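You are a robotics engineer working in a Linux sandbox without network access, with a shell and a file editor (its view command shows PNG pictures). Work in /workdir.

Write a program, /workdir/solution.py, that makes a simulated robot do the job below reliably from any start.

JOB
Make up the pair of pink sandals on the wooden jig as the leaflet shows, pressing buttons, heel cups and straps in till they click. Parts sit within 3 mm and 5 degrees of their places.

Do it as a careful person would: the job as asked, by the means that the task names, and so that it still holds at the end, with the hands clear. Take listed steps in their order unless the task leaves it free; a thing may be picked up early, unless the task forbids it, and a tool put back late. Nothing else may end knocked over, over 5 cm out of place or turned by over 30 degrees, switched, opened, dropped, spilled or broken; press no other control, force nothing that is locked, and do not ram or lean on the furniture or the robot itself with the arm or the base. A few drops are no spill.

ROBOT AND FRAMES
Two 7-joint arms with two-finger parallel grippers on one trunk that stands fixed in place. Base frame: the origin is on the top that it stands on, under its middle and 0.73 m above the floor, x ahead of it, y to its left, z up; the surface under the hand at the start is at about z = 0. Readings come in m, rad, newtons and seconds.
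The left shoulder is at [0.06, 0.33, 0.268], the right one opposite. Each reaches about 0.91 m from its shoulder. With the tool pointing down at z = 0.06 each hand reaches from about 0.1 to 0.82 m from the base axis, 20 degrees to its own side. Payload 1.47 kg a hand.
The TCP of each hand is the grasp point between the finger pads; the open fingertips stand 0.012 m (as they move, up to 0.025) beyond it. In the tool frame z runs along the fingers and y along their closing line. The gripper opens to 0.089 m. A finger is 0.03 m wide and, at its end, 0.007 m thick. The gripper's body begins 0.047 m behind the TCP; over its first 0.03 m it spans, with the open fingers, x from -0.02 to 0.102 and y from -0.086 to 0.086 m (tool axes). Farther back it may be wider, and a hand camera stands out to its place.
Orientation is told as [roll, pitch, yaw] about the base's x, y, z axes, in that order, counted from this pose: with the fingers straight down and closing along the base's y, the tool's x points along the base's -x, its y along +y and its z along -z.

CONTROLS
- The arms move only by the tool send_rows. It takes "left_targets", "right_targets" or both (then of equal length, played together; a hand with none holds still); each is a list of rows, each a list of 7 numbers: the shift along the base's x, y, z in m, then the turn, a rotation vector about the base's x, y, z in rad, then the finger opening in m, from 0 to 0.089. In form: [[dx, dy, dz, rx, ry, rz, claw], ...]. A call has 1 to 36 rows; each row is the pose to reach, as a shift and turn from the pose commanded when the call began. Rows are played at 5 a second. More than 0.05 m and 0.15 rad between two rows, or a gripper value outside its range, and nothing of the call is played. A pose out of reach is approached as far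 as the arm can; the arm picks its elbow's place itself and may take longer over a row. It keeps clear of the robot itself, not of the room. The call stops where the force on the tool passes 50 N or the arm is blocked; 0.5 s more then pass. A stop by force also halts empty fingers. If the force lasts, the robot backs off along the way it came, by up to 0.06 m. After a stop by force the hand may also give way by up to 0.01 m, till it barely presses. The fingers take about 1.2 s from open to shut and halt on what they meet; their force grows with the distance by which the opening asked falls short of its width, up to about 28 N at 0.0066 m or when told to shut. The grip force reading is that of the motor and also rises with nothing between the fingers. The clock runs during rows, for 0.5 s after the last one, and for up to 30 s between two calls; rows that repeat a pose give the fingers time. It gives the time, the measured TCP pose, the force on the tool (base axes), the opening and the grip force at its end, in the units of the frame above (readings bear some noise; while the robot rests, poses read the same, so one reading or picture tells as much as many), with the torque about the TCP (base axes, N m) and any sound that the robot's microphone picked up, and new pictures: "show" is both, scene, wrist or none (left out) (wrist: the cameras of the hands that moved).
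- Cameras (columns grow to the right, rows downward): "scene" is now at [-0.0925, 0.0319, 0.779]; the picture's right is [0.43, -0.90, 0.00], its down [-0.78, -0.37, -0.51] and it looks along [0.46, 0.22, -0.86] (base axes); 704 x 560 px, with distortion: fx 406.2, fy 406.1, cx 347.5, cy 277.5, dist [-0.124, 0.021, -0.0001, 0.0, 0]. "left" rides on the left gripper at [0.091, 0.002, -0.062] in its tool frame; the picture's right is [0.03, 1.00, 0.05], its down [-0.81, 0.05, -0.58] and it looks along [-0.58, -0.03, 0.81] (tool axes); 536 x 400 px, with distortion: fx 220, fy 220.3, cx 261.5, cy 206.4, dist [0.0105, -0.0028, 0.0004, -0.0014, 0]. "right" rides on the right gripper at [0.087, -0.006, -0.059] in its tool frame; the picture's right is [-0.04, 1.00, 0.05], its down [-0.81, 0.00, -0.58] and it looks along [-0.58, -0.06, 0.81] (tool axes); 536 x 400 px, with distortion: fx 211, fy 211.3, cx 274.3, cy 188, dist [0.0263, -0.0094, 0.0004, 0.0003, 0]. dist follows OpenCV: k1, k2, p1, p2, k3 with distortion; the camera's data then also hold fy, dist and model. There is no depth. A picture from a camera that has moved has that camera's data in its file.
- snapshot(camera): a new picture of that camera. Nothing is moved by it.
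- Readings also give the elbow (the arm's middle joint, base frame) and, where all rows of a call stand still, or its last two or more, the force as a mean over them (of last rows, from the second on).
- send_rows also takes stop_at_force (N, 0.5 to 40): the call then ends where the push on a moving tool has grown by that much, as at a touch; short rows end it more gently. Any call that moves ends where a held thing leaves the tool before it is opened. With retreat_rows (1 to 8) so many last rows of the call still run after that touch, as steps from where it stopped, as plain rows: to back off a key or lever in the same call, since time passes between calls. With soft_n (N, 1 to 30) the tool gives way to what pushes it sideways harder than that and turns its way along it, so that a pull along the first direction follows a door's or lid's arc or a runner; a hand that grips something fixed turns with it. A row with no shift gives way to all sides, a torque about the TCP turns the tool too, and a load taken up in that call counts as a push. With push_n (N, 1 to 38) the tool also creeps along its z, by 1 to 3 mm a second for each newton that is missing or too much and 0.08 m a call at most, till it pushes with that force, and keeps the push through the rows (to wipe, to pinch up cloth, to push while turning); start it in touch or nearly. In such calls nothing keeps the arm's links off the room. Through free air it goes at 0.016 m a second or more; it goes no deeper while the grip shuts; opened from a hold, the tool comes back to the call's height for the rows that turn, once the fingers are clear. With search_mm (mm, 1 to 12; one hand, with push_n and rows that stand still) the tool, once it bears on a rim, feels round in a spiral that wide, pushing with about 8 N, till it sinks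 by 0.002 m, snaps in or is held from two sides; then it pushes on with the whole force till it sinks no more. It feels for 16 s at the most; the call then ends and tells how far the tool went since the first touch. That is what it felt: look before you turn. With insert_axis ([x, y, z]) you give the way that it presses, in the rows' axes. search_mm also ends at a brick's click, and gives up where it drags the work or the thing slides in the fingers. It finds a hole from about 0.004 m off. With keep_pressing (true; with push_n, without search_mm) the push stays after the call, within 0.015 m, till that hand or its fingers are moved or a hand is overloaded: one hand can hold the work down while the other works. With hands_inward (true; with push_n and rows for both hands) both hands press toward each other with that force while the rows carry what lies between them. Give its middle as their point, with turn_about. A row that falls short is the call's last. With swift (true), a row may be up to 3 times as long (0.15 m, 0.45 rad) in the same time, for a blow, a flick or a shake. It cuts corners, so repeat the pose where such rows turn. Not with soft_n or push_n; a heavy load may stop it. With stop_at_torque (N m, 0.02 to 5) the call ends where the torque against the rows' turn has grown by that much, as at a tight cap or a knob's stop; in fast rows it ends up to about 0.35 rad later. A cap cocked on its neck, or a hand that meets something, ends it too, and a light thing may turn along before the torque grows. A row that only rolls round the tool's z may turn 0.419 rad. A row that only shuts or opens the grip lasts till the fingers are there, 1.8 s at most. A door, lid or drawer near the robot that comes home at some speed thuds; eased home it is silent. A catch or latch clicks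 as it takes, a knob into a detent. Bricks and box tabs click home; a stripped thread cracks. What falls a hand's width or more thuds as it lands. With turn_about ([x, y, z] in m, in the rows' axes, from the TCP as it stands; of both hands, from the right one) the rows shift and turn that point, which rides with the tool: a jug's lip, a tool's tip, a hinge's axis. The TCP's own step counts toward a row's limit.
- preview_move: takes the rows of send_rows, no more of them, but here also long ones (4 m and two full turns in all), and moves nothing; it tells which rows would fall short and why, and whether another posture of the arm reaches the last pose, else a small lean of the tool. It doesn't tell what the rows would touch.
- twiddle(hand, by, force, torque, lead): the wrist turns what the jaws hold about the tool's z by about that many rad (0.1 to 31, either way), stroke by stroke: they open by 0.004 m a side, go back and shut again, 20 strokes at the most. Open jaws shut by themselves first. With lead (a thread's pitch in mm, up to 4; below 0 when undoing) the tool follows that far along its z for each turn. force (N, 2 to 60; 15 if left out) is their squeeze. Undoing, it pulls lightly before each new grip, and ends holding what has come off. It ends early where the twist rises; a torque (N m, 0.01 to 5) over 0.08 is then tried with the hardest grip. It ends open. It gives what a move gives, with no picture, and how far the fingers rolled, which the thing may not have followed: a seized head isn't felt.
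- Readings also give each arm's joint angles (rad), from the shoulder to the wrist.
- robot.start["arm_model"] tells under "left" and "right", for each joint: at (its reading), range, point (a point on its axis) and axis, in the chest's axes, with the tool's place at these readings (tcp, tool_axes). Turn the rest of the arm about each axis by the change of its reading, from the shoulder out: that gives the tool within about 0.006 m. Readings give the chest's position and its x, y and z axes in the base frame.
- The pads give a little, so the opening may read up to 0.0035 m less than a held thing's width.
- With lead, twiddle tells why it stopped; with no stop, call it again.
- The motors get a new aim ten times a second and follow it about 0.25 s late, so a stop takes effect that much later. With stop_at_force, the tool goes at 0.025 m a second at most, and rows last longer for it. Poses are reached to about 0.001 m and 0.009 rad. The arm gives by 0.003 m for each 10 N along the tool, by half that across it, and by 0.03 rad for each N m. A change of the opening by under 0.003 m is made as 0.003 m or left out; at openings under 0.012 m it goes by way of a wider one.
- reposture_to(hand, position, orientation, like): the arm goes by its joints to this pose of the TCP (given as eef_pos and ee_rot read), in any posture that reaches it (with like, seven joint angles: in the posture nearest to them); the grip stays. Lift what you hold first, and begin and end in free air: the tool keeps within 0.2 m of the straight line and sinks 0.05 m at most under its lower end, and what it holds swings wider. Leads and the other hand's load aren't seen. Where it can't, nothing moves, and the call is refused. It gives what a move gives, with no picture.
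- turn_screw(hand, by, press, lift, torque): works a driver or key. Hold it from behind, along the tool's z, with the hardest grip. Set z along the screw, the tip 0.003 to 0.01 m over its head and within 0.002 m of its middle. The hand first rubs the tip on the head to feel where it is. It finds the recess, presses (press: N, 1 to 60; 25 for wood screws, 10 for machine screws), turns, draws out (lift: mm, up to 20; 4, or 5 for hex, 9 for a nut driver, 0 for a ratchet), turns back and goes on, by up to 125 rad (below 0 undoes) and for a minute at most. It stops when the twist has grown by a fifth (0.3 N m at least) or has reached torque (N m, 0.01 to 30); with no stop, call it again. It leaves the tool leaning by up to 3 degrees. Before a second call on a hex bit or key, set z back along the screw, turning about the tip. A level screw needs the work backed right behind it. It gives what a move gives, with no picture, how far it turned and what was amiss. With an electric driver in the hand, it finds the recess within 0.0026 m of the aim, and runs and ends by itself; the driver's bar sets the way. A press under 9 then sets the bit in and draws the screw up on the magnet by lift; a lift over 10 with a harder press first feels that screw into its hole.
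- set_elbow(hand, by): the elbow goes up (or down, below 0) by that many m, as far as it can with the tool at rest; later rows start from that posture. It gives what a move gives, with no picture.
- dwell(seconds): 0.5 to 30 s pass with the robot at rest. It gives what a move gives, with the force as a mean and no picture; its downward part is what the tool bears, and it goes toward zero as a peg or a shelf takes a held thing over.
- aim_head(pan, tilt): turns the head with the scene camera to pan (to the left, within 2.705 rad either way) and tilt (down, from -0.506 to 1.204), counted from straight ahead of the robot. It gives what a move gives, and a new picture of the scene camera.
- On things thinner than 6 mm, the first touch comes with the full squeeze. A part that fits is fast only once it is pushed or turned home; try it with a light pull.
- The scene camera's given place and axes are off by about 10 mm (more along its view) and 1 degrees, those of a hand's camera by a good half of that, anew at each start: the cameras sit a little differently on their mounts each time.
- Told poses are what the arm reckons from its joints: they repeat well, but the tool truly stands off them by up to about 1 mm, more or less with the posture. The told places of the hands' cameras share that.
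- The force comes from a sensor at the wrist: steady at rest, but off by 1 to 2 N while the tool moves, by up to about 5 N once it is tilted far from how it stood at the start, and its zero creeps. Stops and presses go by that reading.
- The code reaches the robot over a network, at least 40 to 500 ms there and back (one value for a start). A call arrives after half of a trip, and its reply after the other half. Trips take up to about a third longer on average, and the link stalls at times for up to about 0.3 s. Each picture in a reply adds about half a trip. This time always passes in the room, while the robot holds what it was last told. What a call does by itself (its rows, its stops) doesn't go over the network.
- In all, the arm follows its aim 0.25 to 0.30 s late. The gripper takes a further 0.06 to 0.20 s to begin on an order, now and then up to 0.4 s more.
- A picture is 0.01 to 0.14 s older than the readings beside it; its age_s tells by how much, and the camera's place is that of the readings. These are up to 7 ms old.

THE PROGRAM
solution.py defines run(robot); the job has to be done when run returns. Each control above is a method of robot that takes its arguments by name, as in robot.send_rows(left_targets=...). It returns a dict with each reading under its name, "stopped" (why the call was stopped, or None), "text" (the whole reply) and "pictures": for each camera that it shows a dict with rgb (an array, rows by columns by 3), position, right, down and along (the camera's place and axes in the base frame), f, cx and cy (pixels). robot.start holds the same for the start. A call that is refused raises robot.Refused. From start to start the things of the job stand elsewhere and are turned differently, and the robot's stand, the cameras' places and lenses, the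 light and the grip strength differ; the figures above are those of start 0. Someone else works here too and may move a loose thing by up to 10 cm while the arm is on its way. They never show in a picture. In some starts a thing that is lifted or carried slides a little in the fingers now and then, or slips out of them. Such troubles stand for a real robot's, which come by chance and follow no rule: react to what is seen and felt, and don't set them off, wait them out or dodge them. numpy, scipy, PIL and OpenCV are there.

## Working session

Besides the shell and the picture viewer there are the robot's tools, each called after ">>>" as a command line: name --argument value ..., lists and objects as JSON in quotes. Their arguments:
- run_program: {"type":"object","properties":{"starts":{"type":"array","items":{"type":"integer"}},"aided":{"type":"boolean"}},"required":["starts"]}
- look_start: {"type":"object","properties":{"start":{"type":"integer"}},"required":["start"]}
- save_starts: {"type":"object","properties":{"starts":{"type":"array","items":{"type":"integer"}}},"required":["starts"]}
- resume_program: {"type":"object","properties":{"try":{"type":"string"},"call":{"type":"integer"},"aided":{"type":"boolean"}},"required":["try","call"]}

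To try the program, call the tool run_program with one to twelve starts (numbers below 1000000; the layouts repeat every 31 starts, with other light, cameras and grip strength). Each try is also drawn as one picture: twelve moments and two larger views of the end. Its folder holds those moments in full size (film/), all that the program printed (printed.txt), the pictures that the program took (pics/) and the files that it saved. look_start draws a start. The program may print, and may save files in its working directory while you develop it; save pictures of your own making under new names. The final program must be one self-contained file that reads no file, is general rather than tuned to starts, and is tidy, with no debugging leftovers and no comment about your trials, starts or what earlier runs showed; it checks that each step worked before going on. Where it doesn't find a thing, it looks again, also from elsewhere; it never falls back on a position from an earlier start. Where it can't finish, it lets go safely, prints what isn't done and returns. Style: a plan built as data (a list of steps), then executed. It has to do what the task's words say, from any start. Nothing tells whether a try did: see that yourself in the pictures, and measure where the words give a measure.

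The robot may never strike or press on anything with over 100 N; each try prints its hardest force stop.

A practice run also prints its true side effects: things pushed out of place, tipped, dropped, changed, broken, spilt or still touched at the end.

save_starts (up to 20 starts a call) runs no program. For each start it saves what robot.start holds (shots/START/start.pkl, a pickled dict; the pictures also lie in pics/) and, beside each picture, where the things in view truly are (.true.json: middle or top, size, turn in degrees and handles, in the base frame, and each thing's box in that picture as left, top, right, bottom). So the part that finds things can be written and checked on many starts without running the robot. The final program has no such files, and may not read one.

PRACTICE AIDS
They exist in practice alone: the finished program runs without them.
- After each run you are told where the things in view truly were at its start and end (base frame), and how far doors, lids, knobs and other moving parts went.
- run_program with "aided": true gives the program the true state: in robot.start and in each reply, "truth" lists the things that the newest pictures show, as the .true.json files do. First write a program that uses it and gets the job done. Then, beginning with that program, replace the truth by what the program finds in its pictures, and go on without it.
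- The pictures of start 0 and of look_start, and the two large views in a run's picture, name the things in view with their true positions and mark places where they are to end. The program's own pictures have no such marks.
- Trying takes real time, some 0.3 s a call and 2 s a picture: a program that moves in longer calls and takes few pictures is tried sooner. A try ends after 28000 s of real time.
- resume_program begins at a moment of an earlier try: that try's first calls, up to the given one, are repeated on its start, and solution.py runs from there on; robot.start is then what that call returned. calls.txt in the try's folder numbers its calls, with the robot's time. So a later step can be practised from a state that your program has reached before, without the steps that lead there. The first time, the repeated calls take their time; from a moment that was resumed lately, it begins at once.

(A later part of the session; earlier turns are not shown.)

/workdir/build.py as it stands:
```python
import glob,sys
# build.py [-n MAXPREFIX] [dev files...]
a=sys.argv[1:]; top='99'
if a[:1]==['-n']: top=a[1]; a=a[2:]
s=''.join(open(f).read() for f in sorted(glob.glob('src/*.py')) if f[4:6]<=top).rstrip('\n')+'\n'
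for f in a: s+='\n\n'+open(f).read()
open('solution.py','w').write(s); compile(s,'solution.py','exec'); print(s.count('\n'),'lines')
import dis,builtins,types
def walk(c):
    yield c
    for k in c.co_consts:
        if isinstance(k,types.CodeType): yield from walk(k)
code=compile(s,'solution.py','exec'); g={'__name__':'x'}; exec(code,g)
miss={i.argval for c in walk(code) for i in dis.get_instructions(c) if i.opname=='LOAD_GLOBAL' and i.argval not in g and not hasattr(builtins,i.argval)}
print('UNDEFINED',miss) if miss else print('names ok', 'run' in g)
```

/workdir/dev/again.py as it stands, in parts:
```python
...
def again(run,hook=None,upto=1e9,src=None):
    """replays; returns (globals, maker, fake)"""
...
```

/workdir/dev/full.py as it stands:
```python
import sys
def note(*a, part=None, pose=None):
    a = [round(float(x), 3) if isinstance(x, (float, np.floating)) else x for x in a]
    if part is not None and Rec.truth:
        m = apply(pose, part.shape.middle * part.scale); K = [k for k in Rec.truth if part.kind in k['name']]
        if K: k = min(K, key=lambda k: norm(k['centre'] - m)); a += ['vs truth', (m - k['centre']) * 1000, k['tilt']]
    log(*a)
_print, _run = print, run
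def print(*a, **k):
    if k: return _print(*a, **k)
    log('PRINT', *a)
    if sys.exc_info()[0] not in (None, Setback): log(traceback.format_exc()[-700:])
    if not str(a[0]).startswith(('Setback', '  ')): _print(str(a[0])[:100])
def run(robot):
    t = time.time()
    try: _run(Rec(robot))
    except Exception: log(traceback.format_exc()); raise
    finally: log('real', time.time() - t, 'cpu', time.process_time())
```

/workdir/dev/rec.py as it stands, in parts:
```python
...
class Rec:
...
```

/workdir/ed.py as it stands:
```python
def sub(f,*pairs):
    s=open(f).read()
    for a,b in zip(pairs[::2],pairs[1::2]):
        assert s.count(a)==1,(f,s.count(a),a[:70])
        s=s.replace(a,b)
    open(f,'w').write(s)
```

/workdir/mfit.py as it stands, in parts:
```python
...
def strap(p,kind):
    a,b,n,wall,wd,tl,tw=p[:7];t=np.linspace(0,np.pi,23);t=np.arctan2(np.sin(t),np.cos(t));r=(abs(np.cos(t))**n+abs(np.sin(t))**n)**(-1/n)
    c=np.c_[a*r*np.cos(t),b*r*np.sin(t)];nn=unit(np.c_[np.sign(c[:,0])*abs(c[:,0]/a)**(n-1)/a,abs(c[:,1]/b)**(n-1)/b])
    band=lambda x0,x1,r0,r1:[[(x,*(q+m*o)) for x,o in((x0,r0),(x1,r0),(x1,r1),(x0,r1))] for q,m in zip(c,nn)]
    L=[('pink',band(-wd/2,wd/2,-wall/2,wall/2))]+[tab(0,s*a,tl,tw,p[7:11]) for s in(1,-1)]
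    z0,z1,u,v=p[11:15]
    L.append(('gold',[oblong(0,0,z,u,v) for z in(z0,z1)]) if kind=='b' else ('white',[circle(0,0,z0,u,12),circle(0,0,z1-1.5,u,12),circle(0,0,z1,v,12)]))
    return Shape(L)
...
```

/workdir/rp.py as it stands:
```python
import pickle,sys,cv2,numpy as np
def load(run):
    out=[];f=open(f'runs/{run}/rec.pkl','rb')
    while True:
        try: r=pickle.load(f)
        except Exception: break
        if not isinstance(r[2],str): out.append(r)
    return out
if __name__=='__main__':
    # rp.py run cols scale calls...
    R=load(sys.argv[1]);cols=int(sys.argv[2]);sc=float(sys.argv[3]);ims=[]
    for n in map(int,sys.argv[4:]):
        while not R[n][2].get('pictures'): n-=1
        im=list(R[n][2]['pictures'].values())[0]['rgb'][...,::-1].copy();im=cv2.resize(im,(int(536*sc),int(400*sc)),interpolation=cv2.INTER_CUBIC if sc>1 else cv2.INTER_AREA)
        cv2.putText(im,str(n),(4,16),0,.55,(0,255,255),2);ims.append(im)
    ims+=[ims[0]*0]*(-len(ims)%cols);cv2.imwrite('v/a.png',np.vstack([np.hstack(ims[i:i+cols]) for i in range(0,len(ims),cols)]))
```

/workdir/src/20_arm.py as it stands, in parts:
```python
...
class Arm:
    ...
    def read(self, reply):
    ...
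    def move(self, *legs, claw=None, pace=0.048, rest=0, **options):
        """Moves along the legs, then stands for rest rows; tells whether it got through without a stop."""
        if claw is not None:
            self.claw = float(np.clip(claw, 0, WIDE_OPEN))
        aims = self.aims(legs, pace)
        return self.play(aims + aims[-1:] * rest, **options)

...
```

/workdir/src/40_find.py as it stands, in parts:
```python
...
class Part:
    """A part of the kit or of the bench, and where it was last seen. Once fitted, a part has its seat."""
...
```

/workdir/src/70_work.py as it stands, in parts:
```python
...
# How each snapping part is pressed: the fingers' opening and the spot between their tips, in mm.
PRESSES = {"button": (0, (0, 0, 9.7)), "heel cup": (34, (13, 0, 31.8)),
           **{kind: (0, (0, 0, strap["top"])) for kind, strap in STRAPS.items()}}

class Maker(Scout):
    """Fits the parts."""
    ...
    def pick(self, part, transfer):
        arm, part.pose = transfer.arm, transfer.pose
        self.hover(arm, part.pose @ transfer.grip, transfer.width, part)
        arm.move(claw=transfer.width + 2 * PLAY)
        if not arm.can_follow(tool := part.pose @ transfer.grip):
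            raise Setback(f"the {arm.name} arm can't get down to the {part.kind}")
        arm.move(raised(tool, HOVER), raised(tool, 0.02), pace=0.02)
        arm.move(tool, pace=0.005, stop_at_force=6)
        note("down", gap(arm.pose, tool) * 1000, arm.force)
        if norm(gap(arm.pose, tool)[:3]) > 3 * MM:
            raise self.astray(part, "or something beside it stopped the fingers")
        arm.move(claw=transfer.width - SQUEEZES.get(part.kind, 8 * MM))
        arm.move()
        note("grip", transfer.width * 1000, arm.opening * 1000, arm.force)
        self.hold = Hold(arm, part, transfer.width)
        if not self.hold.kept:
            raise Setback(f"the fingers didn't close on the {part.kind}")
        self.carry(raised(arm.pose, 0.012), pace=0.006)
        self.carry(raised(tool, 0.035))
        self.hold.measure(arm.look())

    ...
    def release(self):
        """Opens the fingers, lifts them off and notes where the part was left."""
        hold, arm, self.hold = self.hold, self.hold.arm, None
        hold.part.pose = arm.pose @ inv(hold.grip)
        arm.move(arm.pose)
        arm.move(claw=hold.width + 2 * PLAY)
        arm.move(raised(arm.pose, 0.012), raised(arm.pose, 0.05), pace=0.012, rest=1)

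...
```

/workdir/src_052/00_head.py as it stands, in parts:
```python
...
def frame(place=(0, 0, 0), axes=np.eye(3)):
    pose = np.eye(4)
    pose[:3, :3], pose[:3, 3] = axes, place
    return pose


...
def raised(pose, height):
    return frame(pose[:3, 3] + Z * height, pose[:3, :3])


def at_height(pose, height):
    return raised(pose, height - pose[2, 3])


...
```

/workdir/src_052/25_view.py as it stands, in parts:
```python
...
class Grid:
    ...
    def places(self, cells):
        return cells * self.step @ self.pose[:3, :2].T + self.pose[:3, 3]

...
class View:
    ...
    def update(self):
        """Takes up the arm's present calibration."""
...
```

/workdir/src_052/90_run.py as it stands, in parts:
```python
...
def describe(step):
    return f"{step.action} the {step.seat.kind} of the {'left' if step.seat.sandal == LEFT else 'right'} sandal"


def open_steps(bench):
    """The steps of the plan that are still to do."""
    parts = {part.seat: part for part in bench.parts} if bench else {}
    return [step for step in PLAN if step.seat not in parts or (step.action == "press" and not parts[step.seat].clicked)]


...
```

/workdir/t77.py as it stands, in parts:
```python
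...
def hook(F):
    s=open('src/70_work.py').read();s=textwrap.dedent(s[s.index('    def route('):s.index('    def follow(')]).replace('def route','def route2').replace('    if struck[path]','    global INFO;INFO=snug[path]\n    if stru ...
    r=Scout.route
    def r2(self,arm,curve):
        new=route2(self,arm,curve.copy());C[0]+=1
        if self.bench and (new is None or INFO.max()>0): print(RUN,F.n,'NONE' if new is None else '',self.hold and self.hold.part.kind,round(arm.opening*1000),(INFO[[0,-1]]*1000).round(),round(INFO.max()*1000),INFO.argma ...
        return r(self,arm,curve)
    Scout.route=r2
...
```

```bash
cd /workdir && python - <<'E'
from ed import sub
sub('src/70_work.py','''PRESSES = {"button": (0, (0, 0, 9.7)), "heel cup": (34, (13, 0, 31.8)),
           **{kind: (0, (0, 0, strap["top"])) for kind, strap in STRAPS.items()}}''','''PRESSES = {"button": (8.5, (0, 0, 9.6)), "heel cup": (34, (13, 0, 31.8)),
           **{kind: (7, (0, 0, strap["top"])) for kind, strap in STRAPS.items()}}''')
E
python lg.py 055_start139 106 200 | cut -c1-170; python rp.py 055_start139 3 .8 125 135 143 162 181 336
```

```text
106 stock -0.003 183.245 Counter() [('flower strap', (0.58))]
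106 ===== place the outsole of the left sandal
106 transfer outsole left True 1.122 [0.37 0.56 0.02] [0.44 0.43 0.01] 0.057 0.024 0.026
108 route 0.154 None 0.001
110 confirm outsole 0.773 240 [0.09 0.36 0.09 -0.02 0.15 5.22] vs truth [-0.41 -0.09 -0.48] 0
114 down [-0.39 -0. -0.13 2.14 -0.06 -0.49] [0. -0.1 -0.3]
116 grip 57.382 48.0 [-0.8 -0.5 2.7]
119 held outsole 0.636 0.635 [0.68 -1.03 0.02 -1.08 1.18 -7.56]
120 route 0.117 outsole 0.0
122 held outsole 0.754 0.752 [0.7 -1.05 0.06 -0.12 1.17 -6.66]
123 route 0.096 outsole 0.0
125 PRINT Setback: the outsole has left the fingers
126  > the held thing left the tool
129 route 0.147 None 0.0
133 route 0.127 None 0.0
137 route 0.127 None 0.0
140 ===== place the outsole of the left sandal
140 transfer outsole left False 2.56 [0.44 0.41 0.03] [0.23 0.42 0.02] 0.009 50.262 44.163
141 route 0.155 None 0.0
143 confirm outsole 0.818 279 [-0.37 -0.16 0.29 -0.18 0.06 1.62] vs truth [-0.45 -0.03 -1.16] 140
147 down [-0.14 0.32 15.68 -2.8 -2.94 1.67] [0.9 0.5 2.7]
147 PRINT Setback: the outsole or something beside it stopped the fingers
148 route 0.127 None 0.002
152 route 0.127 None 0.0
156 route 0.127 None 0.0
159 ===== place the outsole of the left sandal
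159 transfer outsole left False 2.845 [0.44 0.41 0.03] [0.23 0.42 0.02] 0.009 49.831 44.163
160 route 0.142 None 0.0
162 confirm outsole 0.701 253 [-0.08 0.59 -0.07 -0.4 0.09 1.83] vs truth [0.09 0.27 -0.89] 140
166 down [0.17 1.39 10.7 5.52 -6.61 -3.14] [-0.1 1.4 2.2]
166 PRINT Setback: the outsole or something beside it stopped the fingers
167 route 0.127 None 0.007
171 route 0.127 None 0.002
175 route 0.127 None 0.002
178 ===== place the outsole of the left sandal
178 transfer outsole left False 3.951 [0.44 0.41 0.02] [0.23 0.42 0.02] 0.009 59.163 44.163
179 route 0.153 None 0.0
181 confirm outsole 0.407 282 [-0.19 -0.5 -0.13 0.14 0.01 -1.22] vs truth [0.07 1.06 -5.37] 140
181 PRINT Setback: the outsole wasn't where it was expected
182 route 0.127 None 0.01
186 route 0.128 None 0.0
190 route 0.127 None 0.001
193 ===== place the outsole of the left sandal
194 route 0.32 None 0.004
196 route 0.32 None 0.005
```

View /workdir/v/a.png

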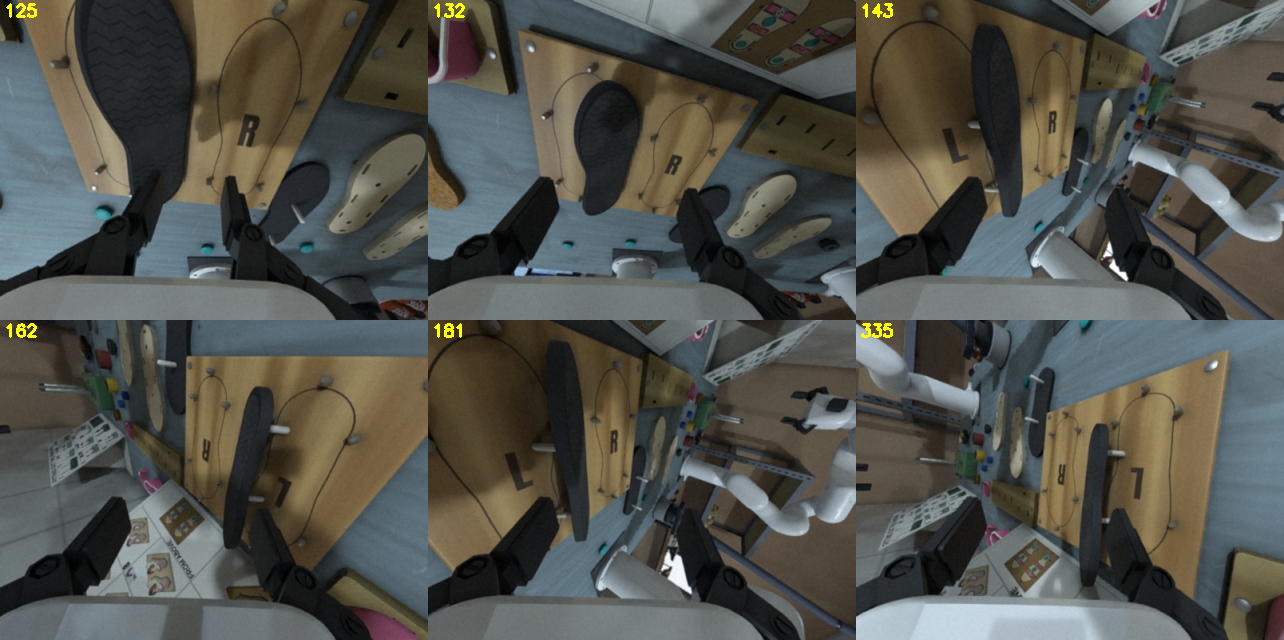

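```bash
cd /workdir && python - <<'E'
from ed import sub
sub('src/00_head.py','''def at_height(''','''def withdrawn(tool, height):
    """The tool's pose raised within the plane of its pads, so that the fingers slip off what is between them."""
    way = Z - tool[2, 1] * tool[:3, 1]
    return frame(tool[:3, 3] + way * height / max(way[2], 0.14), tool[:3, :3])


def at_height(''')
sub('src/70_work.py','''arm.move(raised(tool, HOVER), raised(tool, 0.02), pace=0.02)''','''arm.move(raised(tool, HOVER), withdrawn(tool, 0.02), pace=0.02)''',
'''        arm.move(raised(arm.pose, 0.012), raised(arm.pose, 0.05), pace=0.012, rest=1)''','''        arm.move(clear := withdrawn(arm.pose, 0.023), raised(clear, 0.027), pace=0.012, rest=1)''')
E
echo "PLAN = PLAN[:1]" > dev/first.py; python build.py dev/rec.py dev/full.py dev/first.py
```

```text
2112 lines
names ok True
```

>>> run_program --starts '[139]' --aided true

```text
start 139: the program ran to its end; ended at 189 s after 138 calls; force stops 0; side effects: none; picture: runs/060_start139/film.png
truly, at the start (base frame, m): left black outsole middle [0.372, 0.558, 0.017], turned -6.0 degrees; left cork midsole middle [0.4, 0.769, 0.005], turned -5.0 degrees; left cream footbed middle [0.237, -0.007, 0.003], turned -13.0 degrees; right black outsole middle [0.289, 0.228, 0.017], turned -12.0 degrees; right cork midsole middle [0.368, 0.678, 0.005], turned 167.0 degrees; right cream footbed middle [0.329, 0.121, 0.003], turned 0.0 degrees; teal cushion button middle [0.154, 0.5, 0.003], turned -151.0 degrees; teal cushion button middle [0.179, 0.352, 0.003], turned -172.0 degrees; pink heel cup middle [0.531, 0.547, 0.024], turned -8.0 degrees; pink buckle strap middle [0.723, 0.626, 0.008], turned -29.0 degrees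; pink flower strap middle [0.56, 0.726, 0.024], turned -8.0 degrees; teal cushion button middle [0.282, 0.512, 0.003], turned -80.0 degrees; teal cushion button middle [0.185, 0.159, 0.003], turned -179.0 degrees; pink heel cup middle [0.584, 0.079, 0.02], turned 54.0 degrees; pink buckle strap middle [0.445, -0.093, 0.008], turned 149.0 degrees; pink flower strap middle [0.596, -0.045, 0.008], turned 76.0 degrees
truly, at the end (base frame, m): left black outsole middle [0.435, 0.433, 0.032], turned -8.0 degrees; left cork midsole middle [0.4, 0.769, 0.005], turned -5.0 degrees; left cream footbed middle [0.237, -0.007, 0.003], turned -13.0 degrees; right black outsole middle [0.289, 0.228, 0.017], turned -12.0 degrees; right cork midsole middle [0.368, 0.678, 0.005], turned 167.0 degrees; right cream footbed middle [0.329, 0.121, 0.003], turned 0.0 degrees; teal cushion button middle [0.154, 0.5, 0.003], turned -151.0 degrees; teal cushion button middle [0.179, 0.352, 0.003], turned -172.0 degrees; pink heel cup middle [0.531, 0.547, 0.024], turned -8.0 degrees; pink buckle strap middle [0.723, 0.626, 0.008], turned -29.0 degrees; pink flower strap middle [0.56, 0.726, 0.024], turned -8.0 degrees; teal cushion button middle [0.282, 0.512, 0.003], turned -80.0 degrees; teal cushion button middle [0.185, 0.159, 0.003], turned -179.0 degrees; pink heel cup middle [0.584, 0.079, 0.02], turned 54.0 degrees; pink buckle strap middle [0.445, -0.093, 0.008], turned 149.0 degrees; pink flower strap middle [0.596, -0.045, 0.008], turned 76.0 degrees
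Both sandals are made up.
```

```bash
cd /workdir; cat dev/again.py t72.py dev/replay.py; ls runs/060_start139; python lg.py 060_start139
```

```text
import pickle,os,sys,time,numpy as np
from rp import load
np.set_printoptions(suppress=True,precision=2,linewidth=200)
class Done(BaseException): pass
class Fake:
    class Refused(Exception): pass
    def __init__(s,run,upto=1e9): s.R=load(run);s.start=s.R[0][2];s.i=0;s.n=0;s.upto=upto;s.truth=None
    def __getattr__(s,name):
        def call(**kw):
            s.i+=1
            if s.i>=len(s.R) or s.n>=s.upto: raise Done
            nm,_,r=s.R[s.i]
            if nm!=name: print('DIVERGED at',s.n,nm,name);raise Done
            if isinstance(r,str): raise s.Refused(r)
            s.n+=1
            if r.get('pictures'): s.truth=r.get('truth')
            return r
        return call
def again(run,hook=None,upto=1e9,src=None):
    """replays; returns (globals, maker, fake)"""
    s=open(src or f'runs/{run}/solution.py').read().split('\n\nimport pickle, time, traceback')[0]
    g=sys.modules['__main__'].__dict__;keep=g.get('note');exec(s,g);g['note']=keep or (lambda *a,**k:None);F=Fake(run,upto);M=[]
    init=g['Maker'].__init__
    def i2(self,r): init(self,r);M.append(self)
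    g['Maker'].__init__=i2
    if hook: hook(F)
    try: g['run'](F)
    except Done: pass
    return M[0],F
exec(open('dev/again.py').read())
_p=print
def print(*a):
    if not str(a[0]).startswith('Setback'): _p(*a)
RUN=sys.argv[1]
def hook(F):
    Arm.__getstate__=lambda s:{k:v for k,v in s.__dict__.items() if k!='robot'}
    t=Planner.transfer
    def tr(self,seat):
        if F.n>=int(sys.argv[2]): print(F.n);pickle.dump((self.bench,self.arms,self.part,seat,self.mishaps),open(f'/tmp/stuck{F.n}.pkl','wb'))
        return t(self,seat)
    Planner.transfer=tr
again(RUN,hook,int(sys.argv[3]))
import pickle,sys,glob,time
from rp import load
for f in sorted(glob.glob('src/*.py')): exec(open(f).read())
np.set_printoptions(suppress=True,precision=2,linewidth=200)
def replay(run,ncal):
    R=load(run)
    class Rb: start=R[0][2]
    arms={n:Arm(Rb,n) for n in('left','right')};V={}
    for n,(name,kw,r) in enumerate(R):
        if 't' in r:
            for a in arms.values(): a.read(r)
        if name=='snapshot' and kw['camera'] in arms: V[n]=View(arms[kw['camera']],r['pictures'][kw['camera']]);V[n].truth=r.get('truth');V[n].n=n
    cloud=calibrate(list(arms.values()),list(V.values())[:ncal])
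    for v in V.values(): v.update()
    return R,arms,V,cloud
def overlay(V,shape,pose,scale,size=400,screens=()):
    out=[]
    for v in V:
        u=v.project(apply(pose,shape.points*scale)).clip([0,0],[536,400]);c=(u.min(0)+u.max(0))/2;r=np.ptp(u,axis=0).max()/2+6;k=size/2/r
        M=np.array([[k,0,size/2-k*c[0]],[0,k,size/2-k*c[1]]]);im=cv2.warpAffine(v.raw[...,::-1].copy(),M,(size,size),flags=cv2.INTER_CUBIC)
        for q in contours([v],shape,pose,scale,2,screens):
            for p,sg in zip(q.pixels,q.signed): cv2.circle(im,tuple(np.round((M@np.r_[p,1])*8).astype(int)),8,(0,255,0) if sg else (255,255,0),-1,cv2.LINE_AA,3)
        out.append(im)
    return out
def sheet(ims,f='v/a.png',cols=4):
    ims=ims+[ims[0]*0]*(-len(ims)%cols);cv2.imwrite(f,np.vstack([np.hstack(ims[i:i+cols]) for i in range(0,len(ims),cols)]))
calls.txt
film
film.png
log.txt
pics
printed.txt
rec.pkl
solution.py
53 stock -0.003 183.606 Counter() [('button', (0.57))] <place outsole of left>
106 stock -0.003 183.24 Counter() []
138 Both sandals are made up. <place outsole of left>
138 real 180.2326807975769 cpu 47.580515772
```

```bash
cd /workdir && cat > mkres.py <<'E'
# mkres.py RUN FROM NSTEPS : dev/state.py restores the Maker as at the first place/press from call FROM on
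exec(open('dev/again.py').read())
import base64,lzma
_p=print
def print(*a):
    if not str(a[0]).startswith('Setback'): _p(*a)
RUN=sys.argv[1]
def hook(F):
    Arm.__getstate__=lambda s:{k:v for k,v in s.__dict__.items() if k!='robot'}
    Part.__getstate__=lambda s:{k:v for k,v in s.__dict__.items() if k!='shape'}
    def wrap(f):
        def g(self,seat):
            if F.n>=int(sys.argv[2]):
                b=self.bench;done=len(PLAN)-len(open_steps(b));del b.places;b.hazards=b.hazards.round(2).astype('f4');b.heights=b.heights.round(3).astype('f4')
                d=base64.b64encode(lzma.compress(pickle.dumps({k:v for k,v in self.__dict__.items() if k!='robot'}))).decode()
                open('dev/state.py','w').write(f'''STATE={d!r}
import base64,lzma,io
PLAN=PLAN[:{done}+{sys.argv[3]}]
class U(pickle.Unpickler):
    def find_class(s,m,n): return globals()[n] if m=='__main__' else super().find_class(m,n)
def _init(s,robot):
    s.__dict__.update(U(io.BytesIO(lzma.decompress(base64.b64decode(STATE)))).load());s.robot=robot;b=s.bench
    for a in s.arms: a.robot=robot
    for p in b.parts+b.racks+[b.jig]+s.strays: p.shape=SHAPES[p.kind,p.side]
    b.places=b.grid.places(np.stack(np.indices(b.grid.size),-1));Rec.n={F.n}
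Maker.__init__=_init
''');print('resume at',F.n,len(d),describe(open_steps(b)[0]));raise Done
            return f(self,seat)
        return g
    Maker.place=wrap(Maker.place);Maker.press=wrap(Maker.press)
again(RUN,hook)
E
OMP_NUM_THREADS=1 python mkres.py 055_start139 130 1 && python build.py dev/rec.py dev/full.py dev/state.py
```

```text
resume at 140 48796 place the outsole of the left sandal
2122 lines
names ok True
```

```bash
cd /workdir && grep -E "^ *(139|140|141)\b" runs/055_start139/calls.txt | cut -c1-100
```

```text
139 194.5 s send_rows
140 194.7 s snapshot
141 201.8 s preview_move
```

>>> resume_program --try "055_start139" --call 140 --aided true

```text
start 139: the program ran to its end; ended at 305 s after 85 calls; force stops 0; side effects: none; picture: runs/061_start139/film.png
truly, at the start (base frame, m): left black outsole middle [0.372, 0.558, 0.017], turned -6.0 degrees; left cork midsole middle [0.4, 0.769, 0.005], turned -5.0 degrees; left cream footbed middle [0.237, -0.007, 0.003], turned -13.0 degrees; right black outsole middle [0.289, 0.228, 0.017], turned -12.0 degrees; right cork midsole middle [0.368, 0.678, 0.005], turned 167.0 degrees; right cream footbed middle [0.329, 0.121, 0.003], turned 0.0 degrees; teal cushion button middle [0.154, 0.5, 0.003], turned -151.0 degrees; teal cushion button middle [0.179, 0.352, 0.003], turned -172.0 degrees; pink heel cup middle [0.531, 0.547, 0.024], turned -8.0 degrees; pink buckle strap middle [0.723, 0.626, 0.008], turned -29.0 degrees; pink flower strap middle [0.56, 0.726, 0.024], turned -8.0 degrees; teal cushion button middle [0.282, 0.512, 0.003], turned -80.0 degrees; teal cushion button middle [0.185, 0.159, 0.003], turned -179.0 degrees; pink heel cup middle [0.584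, 0.079, 0.02], turned 54.0 degrees; pink buckle strap middle [0.445, -0.093, 0.008], turned 149.0 degrees; pink flower strap middle [0.596, -0.045, 0.008], turned 76.0 degrees
truly, at the end (base frame, m): left black outsole middle [0.435, 0.432, 0.032], turned -8.0 degrees; left cork midsole middle [0.4, 0.769, 0.005], turned -5.0 degrees; left cream footbed middle [0.237, -0.007, 0.003], turned -13.0 degrees; right black outsole middle [0.289, 0.228, 0.017], turned -12.0 degrees; right cork midsole middle [0.368, 0.678, 0.005], turned 167.0 degrees; right cream footbed middle [0.329, 0.121, 0.003], turned 0.0 degrees; teal cushion button middle [0.154, 0.5, 0.003], turned -151.0 degrees; teal cushion button middle [0.179, 0.352, 0.003], turned -172.0 degrees; pink heel cup middle [0.531, 0.547, 0.024], turned -8.0 degrees; pink buckle strap middle [0.723, 0.626, 0.008], turned -29.0 degrees; pink flower strap middle [0.56, 0.726, 0.024], turned -8.0 degrees; teal cushion button middle [0.282, 0.512, 0.003], turned -80.0 degrees; teal cushion button middle [0.185, 0.159, 0.003], turned -179.0 degrees; pink heel cup middle [0.584, 0.079, 0.02], turned 54.0 degrees; pink buckle strap middle [0.445, -0.093, 0.008], turned 149.0 degrees; pink flower strap middle [0.596, -0.045, 0.008], turned 76.0 degrees
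Both sandals are made up.
```

```bash
cd /workdir; python lg.py 061_start139 140 230 | grep -v "route\|held" | cut -c1-150 | head -24; OMP_NUM_THREADS=1 python mkres.py 054_start174 547 2 && python build.py dev/rec.py dev/full.py dev/state.py
```

```text
140 ===== place the outsole of the left sandal
140 transfer outsole left False 2.56 [0.44 0.41 0.03] [0.23 0.42 0.02] 0.009 50.262 44.163
143 confirm outsole 0.801 281 [-0.09 -0.5 0.46 -0.25 0.06 1.51] vs truth [-0.17 -0.38 -1.] 140
147 down [-0.14 -0.34 -0.28 3.82 1.38 0.77] [1. 0.9 0.4]
149 grip 8.691 6.4 [0.9 1.1 0.6]
152 ! slid outsole 0.423 0.703 [-3.9 -0.59 4.14 22.99 -200.7 -14.33]
157 set -2.0 [0.58 0.16 0.06 -0.59 -3.8 3.4] [-0.4 1.5 -1.9]
161 confirm outsole 0.184 197 [-4.12 -2.8 0.06 0. -0.05 -23.86] vs truth [-31.55 -21.12 20.23] 0
161 PRINT Setback: the outsole wasn't where it was expected
169 ===== place the outsole of the left sandal
169 transfer outsole left False 3.568 [0.25 0.43 0.02] [0.37 0.58 -0.] 0.006 14.98 15.0
172 confirm outsole 0.85 294 [-0.03 0.1 0.11 0.02 -0.15 2.16] vs truth [-0.49 0.46 -0.38] 0
176 down [-0.35 -0.31 0.06 3. -0.36 1.58] [0.5 0.1 -0.5]
178 grip 6.387 4.4 [0.4 0.3 -0.4]
186 set -2.0 [0.37 -0.02 0.47 -1.63 1.78 -3.86] [-0.5 -0.3 -0.7]
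190 confirm outsole 0.77 307 [-2.12 0.43 0.23 -0.13 -0.05 -8.02] vs truth [-0.51 0.65 -0.35] 0
190 transfer outsole left True 1.122 [0.37 0.58 0.02] [0.44 0.43 0.01] 0.057 0.008 0.026
194 confirm outsole 0.683 243 [-0.04 -0.59 -0.25 0.01 0.05 3.74] vs truth [-0.54 0.06 -0.6] 0
198 down [-0.35 -0.5 -0.31 -4.97 3.59 4.35] [0.5 -0.3 -0.9]
200 grip 57.382 47.6 [0.2 -0.7 3.]
209 confirm jig 0.804 333 [0.37 -0.18 0.09 0.08 -0.05 -0.48]
217 push outsole -1.0 0.301 [-0.6 -0.27 0.19] [0.3 -0.1 0.3]
221 confirm outsole 0.707 250 [-0.49 -0.44 0.2 -0.37 0.17 -1.39] vs truth [0.02 0.02 -0.38] 0
221 seated 0.825 [-1.03 -0.74 0.45 -0.37 0.17 -1.47]
resume at 561 43968 place the heel cup of the right sandal
2122 lines
names ok True
```

>>> resume_program --try "054_start174" --call 561 --aided true

```text
start 174: the program ran to its end; ended at 857 s after 91 calls; force stops 0; side effects: none; picture: runs/062_start174/film.png
truly, at the start (base frame, m): left black outsole middle [0.294, 0.205, 0.011], turned -19.0 degrees; left cork midsole middle [0.336, 0.297, 0.0], turned -11.0 degrees; left cream footbed middle [0.352, 0.403, -0.002], turned 13.0 degrees; right black outsole middle [0.291, -0.136, 0.011], turned 10.0 degrees; right cork midsole middle [0.307, -0.261, 0.0], turned 1.0 degrees; right cream footbed middle [0.333, -0.347, -0.002], turned 2.0 degrees; teal cushion button middle [0.259, 0.114, -0.002], turned -83.0 degrees; teal cushion button middle [0.294, -0.045, -0.002], turned 148.0 degrees; pink heel cup middle [0.502, 0.224, 0.018], turned -3.0 degrees; pink buckle strap middle [0.638, 0.29, 0.003], turned 178.0 degrees; pink flower strap middle [0.629, 0.404, 0.003], turned -168.0 degrees; teal cushion button middle [0.198, -0.024, -0.002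], turned -65.0 degrees; teal cushion button middle [0.158, 0.225, -0.002], turned 132.0 degrees; pink heel cup middle [0.554, -0.279, 0.013], turned -95.0 degrees; pink buckle strap middle [0.352, -0.424, 0.003], turned 163.0 degrees; pink flower strap middle [0.574, -0.36, 0.003], turned 52.0 degrees
truly, at the end (base frame, m): left black outsole middle [0.413, 0.087, 0.024], turned -3.0 degrees; left cork midsole middle [0.412, 0.087, 0.022], turned -3.0 degrees; left cream footbed middle [0.413, 0.087, 0.032], turned -3.0 degrees; right black outsole middle [0.406, -0.024, 0.024], turned -3.0 degrees; right cork midsole middle [0.405, -0.024, 0.022], turned -3.0 degrees; right cream footbed middle [0.405, -0.024, 0.032], turned -3.0 degrees; teal cushion button middle [0.43, 0.086, 0.041], turned 60.0 degrees; teal cushion button middle [0.35, -0.022, 0.041], turned 90.0 degrees; pink heel cup middle [0.358, 0.09, 0.049], turned -3.0 degrees; pink buckle strap middle [0.638, 0.29, 0.003], turned 178.0 degrees; pink flower strap middle [0.629, 0.404, 0.003], turned -168.0 degrees; teal cushion button middle [0.423, -0.026, 0.041], turned 47.0 degrees; teal cushion button middle [0.358, 0.091, 0.041], turned -98.0 degrees; pink heel cup middle [0.351, -0.021, 0.049], turned -4.0 degrees; pink buckle strap middle [0.352, -0.424, 0.003], turned 163.0 degrees; pink flower strap middle [0.574, -0.36, 0.003], turned 52.0 degrees
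Both sandals are made up.
```

```bash
cd /workdir; python lg.py 062_start174 | cut -c1-150 | head; cat src/10_mesh.py src/25_view.py
```

```text
652 Both sandals are made up. <press heel cup of right>
652 real 123.43840432167053 cpu 15.118732906
# ---------------------------------------------------------------- shapes

# For each material, the mix of red, green and blue in which it stands out from what lies around it.
CHANNELS = {"pink": (.6, -1, .4), "teal": (-.8, .6, .2), "cork": (.8, 0, -.8), "cream": (.5, .3, -.3),
            "black": (-.7, -.7, -.6), "white": (0, .4, .3), "gold": (.3, .4, -.7), "hole": (-.3, -.3, 0),
            "dowel": (-.3, 0, 1), "wood": (.8, 0, -.8), "line": (-.6, -.6, 0), "unseen": (0, 0, 0)}
MATERIALS = list(CHANNELS)
MIXES = np.array(list(CHANNELS.values()), np.float32)


class Shape:
    """A rigid thing, given in mm: lofts through convex sections, and level marks.

    A loft is of one material, or has one for each side of its sections. A mark runs anticlockwise,
    seen from the side that it faces.
    """

    def __init__(self, lofts, marks=()):
        points, faces, stuff = [], [], []
        for material, sections in lofts:
            sections = np.array(sections, float)
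            count, corners = sections.shape[:2]
            index = np.arange(count * corners).reshape(count, corners)
            beside = np.roll(index, -1, 1)
            loft = [np.stack([index[:-1], beside[:-1], beside[1:]], -1).reshape(-1, 3),
                    np.stack([index[:-1], beside[1:], index[1:]], -1).reshape(-1, 3),
                    [index[0, [0, k + 1, k]] for k in range(1, corners - 1)],
                    [index[-1, [0, k, k + 1]] for k in range(1, corners - 1)]]
            loft, flat = np.vstack(loft), sections.reshape(-1, 3)
            if np.linalg.det(flat[loft]).sum() < 0:
                loft = loft[:, ::-1]
            faces += list(loft + len(points))
            coat = np.resize([MATERIALS.index(name) for name in material.split()], corners)
            stuff += list(coat) * (2 * count - 2) + [coat[0]] * (2 * corners - 4)
            points += list(flat)
        self.solid = np.array(points) * MM
        sides = {}
        for number, face in enumerate(faces):
            for k in range(3):
                sides[face[k - 1], face[k]] = number
        edges = [(a, b, face, sides[b, a], stuff[face]) for (a, b), face in sides.items() if a < b]
        for material, loop in marks:
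            index = len(points) + np.arange(len(loop))
            upward = int(np.cross(loop, np.roll(loop, -1, 0))[:, 2].sum() > 0)
            edges += [(a, b, -1, upward, MATERIALS.index(material)) for a, b in zip(index, np.roll(index, -1))]
            points += list(loop)
        self.points, self.faces, self.stuff = np.array(points) * MM, np.array(faces), np.array(stuff)
        self.edges = np.array(edges)
        a, b, c = self.points[self.faces].transpose(1, 0, 2)
        normals = unit(np.cross(b - a, c - a))
        self.creases = (normals[self.edges[:, 2]] * normals[self.edges[:, 3]]).sum(1) < 0.4
        self.middle = (self.solid.min(0) + self.solid.max(0)) / 2
        self.radius = norm(self.solid - self.middle, axis=1).max()
        areas = np.cumsum(norm(np.cross(b - a, c - a), axis=1))
        drawn = np.searchsorted(areas, np.linspace(0, areas[-1], 1000)[1:-1])
        shares = np.random.default_rng(0).dirichlet((1, 1, 1), len(drawn))
        self.skin = np.einsum("nk,nkj->nj", shares, self.points[self.faces[drawn]])
        self.skin_stuff, self.skin_normals = self.stuff[drawn], normals[drawn]


def oblong(x, y, z, length, width):
    return [(x + i * length / 2, y + j * width / 2, z) for i, j in ((1, 1), (-1, 1), (-1, -1), (1, -1))]


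def circle(x, y, z, radius, corners=16):
    return [(x + radius * np.cos(a), y + radius * np.sin(a), z)
            for a in np.arange(corners) * 2 * np.pi / corners + np.pi / 2]


# ---------------------------------------------------------------- pictures and calibration

def told_camera(picture):
    return frame(picture["position"], rot(rotvec(np.c_[picture["right"], picture["down"], picture["along"]])))


class Grid:
    """Square cells between two corners in the xy plane of a pose; x runs along the first index."""

    def __init__(self, low, high, step, pose=np.eye(4)):
        self.pose, self.step = pose @ frame((*low, 0)), step
        self.size = tuple(round((b - a) / step) for a, b in zip(low, high))

    def places(self, cells):
        return cells * self.step @ self.pose[:3, :2].T + self.pose[:3, 3]

    def cells(self, places):
        cells = (places - self.pose[:3, 3]) @ self.pose[:3, :2] / self.step + 0.5
        return cells.astype(np.int32).clip(0, np.subtract(self.size, 1))

    def hull(self, places):
        """The cells that lie among these places."""
        corners = cv2.convexHull(self.cells(places)[:, ::-1].copy())
        return cv2.fillConvexPoly(np.zeros(self.size, np.uint8), corners, 1) > 0


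class View:
    """A hand camera's picture, freed of lens distortion, and where it was taken from."""

    def __init__(self, arm, picture):
        self.arm, self.hand = arm, hand_shape(arm.opening)
        self.lens = np.array([[picture["f"], 0, picture["cx"] - 0.5],
                              [0, picture.get("fy", picture["f"]), picture["cy"] - 0.5], [0, 0, 1]])
        height, width = picture["rgb"].shape[:2]
        warp = cv2.initUndistortRectifyMap(self.lens, np.array(picture.get("dist", np.zeros(5))), None,
                                           self.lens, (width, height), cv2.CV_32FC1)
        self.raw = cv2.remap(picture["rgb"], *warp, cv2.INTER_CUBIC, borderMode=cv2.BORDER_REPLICATE)
        self.filled = (warp[0] > 0) & (warp[0] < width - 1) & (warp[1] > 0) & (warp[1] < height - 1)
        self.told = told_camera(picture) @ inv(arm.told_mount)
        self.jacobian = arm.chain(arm.joints)[2]
        self.features = None
        self.update()

    def update(self):
        """Takes up the arm's present calibration."""
        self.tool = nudged(self.told, self.jacobian @ self.arm.joint_errors)
        self.pose = self.tool @ self.arm.mount
        self.eye = self.pose[:3, 3]
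        self.rgb = cv2.GaussianBlur(self.raw * self.arm.gains, (0, 0), 0.6)
        free = self.filled & (self.shadow(self.hand, self.tool, 1) == 0)
        self.free = cv2.erode(free.astype(np.uint8), np.ones((5, 5)), borderValue=0)
        pixels = np.indices(free.shape)[::-1, 2::4, 2::4]
        steepness = -unit(self.rays(pixels.reshape(2, -1).T))[:, 2].reshape(pixels.shape[1:]).astype(np.float32)
        self.steepness = (cv2.resize(steepness, free.shape[::-1]) - 0.3).clip(0) * self.free

    def project(self, points):
        seen = (points - self.eye) @ (self.pose[:3, :3] @ self.lens.T)
        return seen[..., :2] / np.maximum(seen[..., 2:], 1e-3)

    def rays(self, pixels):
        return np.c_[pixels, np.ones(len(pixels))] @ np.linalg.inv(self.lens).T @ self.pose[:3, :3].T

    def shows(self, pixels):
        shown = (pixels > 0).all(-1) & (pixels < np.array(self.free.shape[::-1]) - 1).all(-1)
        columns, rows = pixels[shown].round().astype(int).T
        shown[shown] = self.free[rows, columns] > 0
        return shown

    def flatten(self, image, grid, height=0):
        """An image of this view laid onto a grid, and how well the view shows each cell."""
        plane = grid.pose @ frame(Z * height)
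        warp = self.lens @ (inv(self.pose) @ plane)[:3, [1, 0, 3]] * (grid.step, grid.step, 1)
        return [cv2.warpPerspective(layer, warp, grid.size[::-1], flags=cv2.INTER_LINEAR | cv2.WARP_INVERSE_MAP)
                for layer in (image, self.steepness)]

    def tint(self, material):
        """For each pixel, from 0 to 1, how surely it has the material's colour."""
        red, green, blue = np.log(self.rgb + 10).transpose(2, 0, 1)
        red, blue = red - green, blue - green
        if material == "pink":
            return ((np.minimum(red + blue, 3 * (red - blue)) - 0.2) / 0.3).clip(0, 1)
        return ((-red - np.maximum(abs(blue + 0.03), 2.5 * blue) - 0.17) / 0.2).clip(0, 1)

    def shadow(self, shape, pose, scale):
        """The pixels that the shape would cover."""
        mask = np.zeros(self.raw.shape[:2], np.uint8)
        points = apply(pose, shape.points * scale)
        front = np.linalg.det((points - self.eye)[shape.faces]) < 0
        for corners in (self.project(points).clip(-2000, 2000) * 8).round().astype(np.int32)[shape.faces[front]]:
            cv2.fillConvexPoly(mask, corners, 1, shift=3)
        return mask


def balance_colours(arm, views):
    """Sets the camera's gains so that the bench top in front of the robot comes out a middle grey."""
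    samples = [view.flatten(view.raw, Grid((0.05, -0.3), (0.5, 0.3), 0.005)) for view in views if view.arm is arm]
    levels = np.log(np.vstack([colours[weight > 0] for colours, weight in samples]) + 1.0)
    hues = levels - levels.mean(1, keepdims=True)
    hue = np.median(hues, 0)
    for _ in range(5):
        hue = hues[np.argsort(norm(hues - hue, axis=1))[:len(hues) // 3]].mean(0)
    arm.gains = (100 / np.exp(hue + np.median(levels))).astype(np.float32)


def feature_tracks(views):
    """Spots seen in three views or more: for each sighting its view, its spot and its camera ray."""
    for view in views:
        if view.features is None:
            sift = cv2.SIFT_create(nfeatures=1000, contrastThreshold=0.012, enable_precise_upscale=True)
            spots, looks = sift.detectAndCompute(cv2.cvtColor(view.raw, cv2.COLOR_RGB2GRAY), view.free)
            rays = view.rays(np.array([spot.pt for spot in spots])) @ view.pose[:3, :3]
            view.features = rays, np.sqrt(looks / looks.sum(1, keepdims=True))
    groups = {}
    for (i, one), (j, other) in itertools.combinations(enumerate(views), 2):
        likeness = one.features[1] @ other.features[1].T
        a, b = np.arange(len(likeness)), likeness.argmax(1)
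        clear = (likeness.argmax(0)[b] == a) & (1 - likeness[a, b] < 0.65 * (1 - np.partition(likeness, -2)[:, -2]))
        a, b = a[clear], b[clear]
        u, v = one.features[0][a] @ one.pose[:3, :3].T, other.features[0][b] @ other.pose[:3, :3].T
        across, base = np.cross(u, v), other.eye - one.eye
        depths = [(np.cross(base, ray) * across).sum(1) / ((across ** 2).sum(1) + 1e-12) for ray in (v, u)]
        meet = (abs(unit(across) @ base) < 0.03) & (np.minimum(*depths) > 0.06) & (np.maximum(*depths) < 0.8)
        for p, q in zip(a[meet], b[meet]):
            group = groups.get((i, p), {(i, p)}) | groups.get((j, q), {(j, q)})
            groups.update(dict.fromkeys(group, group))
    tracks = sorted({tuple(sorted(group)) for group in groups.values()})
    tracks = [track for track in tracks if 3 <= len(track) == len(dict(track))]
    if len(tracks) < 30:
        raise Setback("the pictures have too little in common to calibrate the cameras")
    seen_in, spot, number = np.array([(i, k, p) for k, track in enumerate(tracks) for i, p in track]).T
    return seen_in, spot, np.array([views[i].features[0][p] for i, p in zip(seen_in, number)])


def calibrate(arms, views):
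    """Finds how each camera sits on its hand and how far the joints misread; returns the spots located."""
    seen_in, spot, rays = feature_tracks(views)
    spreads = np.r_[[0.02] * 3, [0.03] * 3, [0.0008] * 7]
    firsts = np.flatnonzero(np.diff(spot, prepend=-1))

    def settings(state):
        return {arm: (nudged(arm.told_mount, values[:6]), values[6:])
                for arm, values in zip(arms, state.reshape(len(arms), -1) * spreads)}

    def locate(state):
        setting = settings(state)
        cameras = np.array([nudged(view.told, view.jacobian @ setting[view.arm][1]) @ setting[view.arm][0]
                            for view in views])[seen_in]
        turns, eyes = cameras[:, :3, :3], cameras[:, :3, 3]
        sight = unit(np.einsum("nij,nj->ni", turns, rays))
        across = (np.eye(3) - sight[:, :, None] * sight[:, None]) * ((weights / depths) ** 2)[:, None, None]
        hold = np.add.reduceat(across, firsts) + 1e-9 * np.eye(3)
        places = np.linalg.solve(hold, np.add.reduceat(across @ eyes[:, :, None], firsts))[:, :, 0]
        seen = np.einsum("nji,nj->ni", turns, places[spot] - eyes)
        depth = np.maximum(seen[:, 2], 0.03)
        return (seen[:, :2] / depth[:, None] - rays[:, :2]) * views[0].lens[0, 0], depth, places, hold

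    state, weights, depths = np.zeros(len(arms) * len(spreads)), np.ones(len(spot)), np.full(len(spot), 0.3)
    for spread in np.geomspace(24, 0.7, 14):
        misses, depths, _, _ = locate(state)
        weights = 1 / (1 + (misses ** 2).sum(1) / spread ** 2)
        misses, distances, _, hold = locate(state)
        trust = weights * (distances > 0.06) * (np.linalg.eigvalsh(hold)[spot, 0] > 0.1)
        slope = np.array([(locate(state + 1e-3 * e)[0] - misses) * trust[:, None] * 1e3 for e in np.eye(len(state))])
        slope, misses = slope.reshape(len(state), -1), (misses * trust[:, None]).ravel()
        state -= np.linalg.solve(slope @ slope.T + 0.16 * np.eye(len(state)), slope @ misses + 0.16 * state)
    for arm, (mount, joint_errors) in settings(state).items():
        arm.mount, arm.joint_errors = mount, joint_errors
        balance_colours(arm, views)
    for view in views:
        view.update()
    misses, _, places, hold = locate(state)
    agreed = np.add.reduceat(norm(misses, axis=1) < 0.8, firsts) >= 3
    return places[agreed & (np.linalg.eigvalsh(hold)[:, 0] > 0.3)]
```

```bash
cd /workdir && cat src/30_fit.py; awk 'length>120{print FILENAME": "FNR": "length}' src/*.py; python -m pyflakes --version 2>&1 | head -1
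```

```text
# ---------------------------------------------------------------- fitting shapes to pictures

SPANS = 7, 4, 2.5, 1.5  # how many pixels around an edge are searched, round by round


def first_hits(rays, triangles):
    """For rays from the origin: at what multiple each first meets a triangle, and which one."""
    a, b, c = triangles.transpose(1, 0, 2)
    walls = np.cross(a, b), np.cross(b, c), np.cross(c, a)
    volume = (walls[0] * c).sum(1)
    facing = np.flatnonzero(volume < 0)
    if not len(facing):
        return np.full(len(rays), np.inf), np.zeros(len(rays), int)
    u, v, w = (rays @ wall[facing].T for wall in walls)
    reach = np.where((u <= 0) & (v <= 0) & (w <= 0), volume[facing] / np.minimum(u + v + w, -1e-20), np.inf)
    return reach.min(1), facing[reach.argmin(1)]


class Contour:
    """Points along those edges of a shape that a view shows, about three pixels apart."""

    def __init__(self, view, shape, pose, scale, screens):
        self.view = view
        seen = apply(pose, shape.points * scale) - view.eye
        triangles = seen[shape.faces]
        front = np.linalg.det(triangles) < 0
        a, b, left, right, stuff = shape.edges.T
        mark = left < 0
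        rim = front[left] != front[right]
        seam = (shape.stuff[left] != shape.stuff[right]) & ~rim
        flip = np.where(rim, front[right], shape.stuff[right] > shape.stuff[left])
        stuff = np.where(flip, shape.stuff[right], stuff)
        drawn = np.where(mark, (seen[a] @ pose[:3, 2] < 0) == right, rim | ((shape.creases | seam) & front[left]))
        depth = seen @ view.pose[:3, 2]
        drawn &= (np.minimum(depth[a], depth[b]) > 0.02) & (stuff != MATERIALS.index("unseen"))
        a, b = np.where(flip, b, a)[drawn], np.where(flip, a, b)[drawn]
        pixels = view.project(seen + view.eye)
        along = pixels[b] - pixels[a]
        ends = np.r_[0, np.cumsum(np.minimum(norm(along, axis=1), 400))]
        stations = np.arange(1, ends[-1], max(3, ends[-1] / 450))
        edge = np.searchsorted(ends, stations) - 1
        share = ((stations - ends[edge]) / (ends[edge + 1] - ends[edge]))[:, None]
        points = shape.points[a[edge]] * (1 - share) + shape.points[b[edge]] * share
        outward = unit(along[edge]) @ [[0, 1], [-1, 0]]
        stuff, mark, rim = stuff[drawn][edge], (mark | seam)[drawn][edge], rim[drawn][edge]
        rays = apply(pose, points * scale) - view.eye
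        pixels = view.project(rays + view.eye)
        keep = view.shows(pixels)
        keep[keep] = first_hits(rays[keep], triangles)[0] > 0.994
        beyond = view.rays(pixels + 1.5 * outward) * (rays @ view.pose[:3, 2])[:, None]
        for screen in screens:
            for probe in (beyond, 2 * rays - beyond):
                keep[keep] = first_hits(probe[keep], screen - view.eye)[0] > 0.97
        reach, face = first_hits(beyond[keep], triangles)
        self.points, self.outward, self.stuff = points[keep], outward[keep], stuff[keep]
        self.signed = mark[keep] | (rim[keep] & (np.isinf(reach) | (shape.stuff[face] != self.stuff)))
        self.pixels = pixels[keep]

    def search(self, span):
        """Looks across the contour for the picture's edges: sets their offsets and their clarity."""
        steps = np.arange(-span - 2, span + 2.1, 0.5)
        spots = self.pixels[:, None] + steps[:, None] * self.outward[:, None]
        aside = (self.outward @ [[0, 1], [-1, 0]])[:, None]
        colours = sum(cv2.remap(self.view.rgb, (spots + k * aside).astype(np.float32), None, cv2.INTER_LINEAR,
                                borderMode=cv2.BORDER_REPLICATE) for k in (-1, 0, 1)) / 3
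        mix = np.where(self.signed[:, None], MIXES[self.stuff], (.4, .3, .2))
        level = (colours * mix[:, None]).sum(2)
        fall = level[:, 1:-5] + level[:, 2:-4] - level[:, 4:-2] - level[:, 5:-1]
        ridge = 2 * level[:, 3:-3] - 2 * np.maximum(level[:, :-6], level[:, 6:])
        line = (self.stuff == MATERIALS.index("line"))[:, None]
        rise = -fall * np.where(self.signed, 0.4 * (self.stuff == MATERIALS.index("black")), 1)[:, None]
        strength = np.where(line, ridge, np.maximum(fall, rise))  # a shadow may be darker than what is black
        crest = np.where(line, 2 * level[:, 3:-3] - level[:, :-6] - level[:, 6:], strength)
        light = colours.mean((1, 2))[:, None] + 25
        clarity = np.tanh(np.maximum(strength[:, 1:-1] - 3, 0) / (0.2 * light))
        before, peak, after = crest[:, :-2], crest[:, 1:-1], crest[:, 2:]
        clarity *= (peak >= before) & (peak > after)
        steps = steps[4:-4]
        best = np.arange(len(level)), (clarity / (1 + (steps / span) ** 2)).argmax(1)
        bend = np.minimum(before[best] - 2 * peak[best] + after[best], -1e-6)
        self.offsets = steps[best[1]] + np.clip(0.25 * (before[best] - after[best]) / bend, -.25, .25)
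        self.clarity = clarity[best]

    def misses(self, pose, scale):
        pixels = self.view.project(apply(pose, self.points * scale))
        return ((pixels - self.pixels) * self.outward).sum(1) - self.offsets


def contours(views, shape, pose, scale, span, screens=()):
    found = [Contour(view, shape, pose, scale, screens) for view in views]
    found = [contour for contour in found if len(contour.points) > 5]
    for contour in found:
        contour.search(span)
    return found


class Fit:
    """The pose in which a shape's edges best meet those in the views.

    slack: how far the guess may be off, as shifts and turns along the given axes, then in scale.
    score: the share of the shape's visible edges that the pictures bear out.
    """

    def __init__(self, views, shape, guess, scale, slack, spans=SPANS, screens=(), axes=np.eye(3)):
        def posed(state):
            step = state * slack
            return nudged(guess, np.r_[axes @ step[:3], axes @ step[3:6]]), scale * (1 + step[6])

        def misses(state):
            return np.concatenate([contour.misses(*posed(state)) for contour in found])

        slack, state = np.array(slack, float), np.zeros(7)
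        self.pose, self.scale, self.score, self.count = guess, scale, 0.0, 0
        for span in spans:
            found = contours(views, shape, *posed(state), span, screens)
            if not found:
                return
            clarity = np.concatenate([contour.clarity for contour in found])
            trust = np.concatenate([np.where(contour.signed, 1, 0.4) for contour in found])
            miss = misses(state)
            slope = np.stack([(misses(state + 0.01 * e) - miss) / 0.01 for e in np.eye(7)], 1)
            step = np.zeros(7)
            for spread in span * np.array([1, .6, .4, .3, .25, .25]):
                weight = clarity * trust / (1 + ((miss + slope @ step) / spread) ** 2)
                step = -np.linalg.solve(slope.T * weight @ slope + np.eye(7), slope.T @ (weight * miss) + state)
            state = state + step
        met = np.minimum(clarity * 3, 1) * np.exp(-(misses(state) / 0.8) ** 2)
        self.pose, self.scale = posed(state)
        self.score, self.count = (met * trust).sum() / trust.sum(), len(met)


src/40_find.py: 51: 121
src/40_find.py: 192: 123
src/40_find.py: 242: 121
src/60_plan.py: 217: 123
src/70_work.py: 57: 121
src/70_work.py: 58: 121
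src/70_work.py: 198: 136
src/70_work.py: 277: 142
src/70_work.py: 278: 143
src/70_work.py: 397: 129
src/90_run.py: 26: 121
python3.13: No module named pyflakes
```

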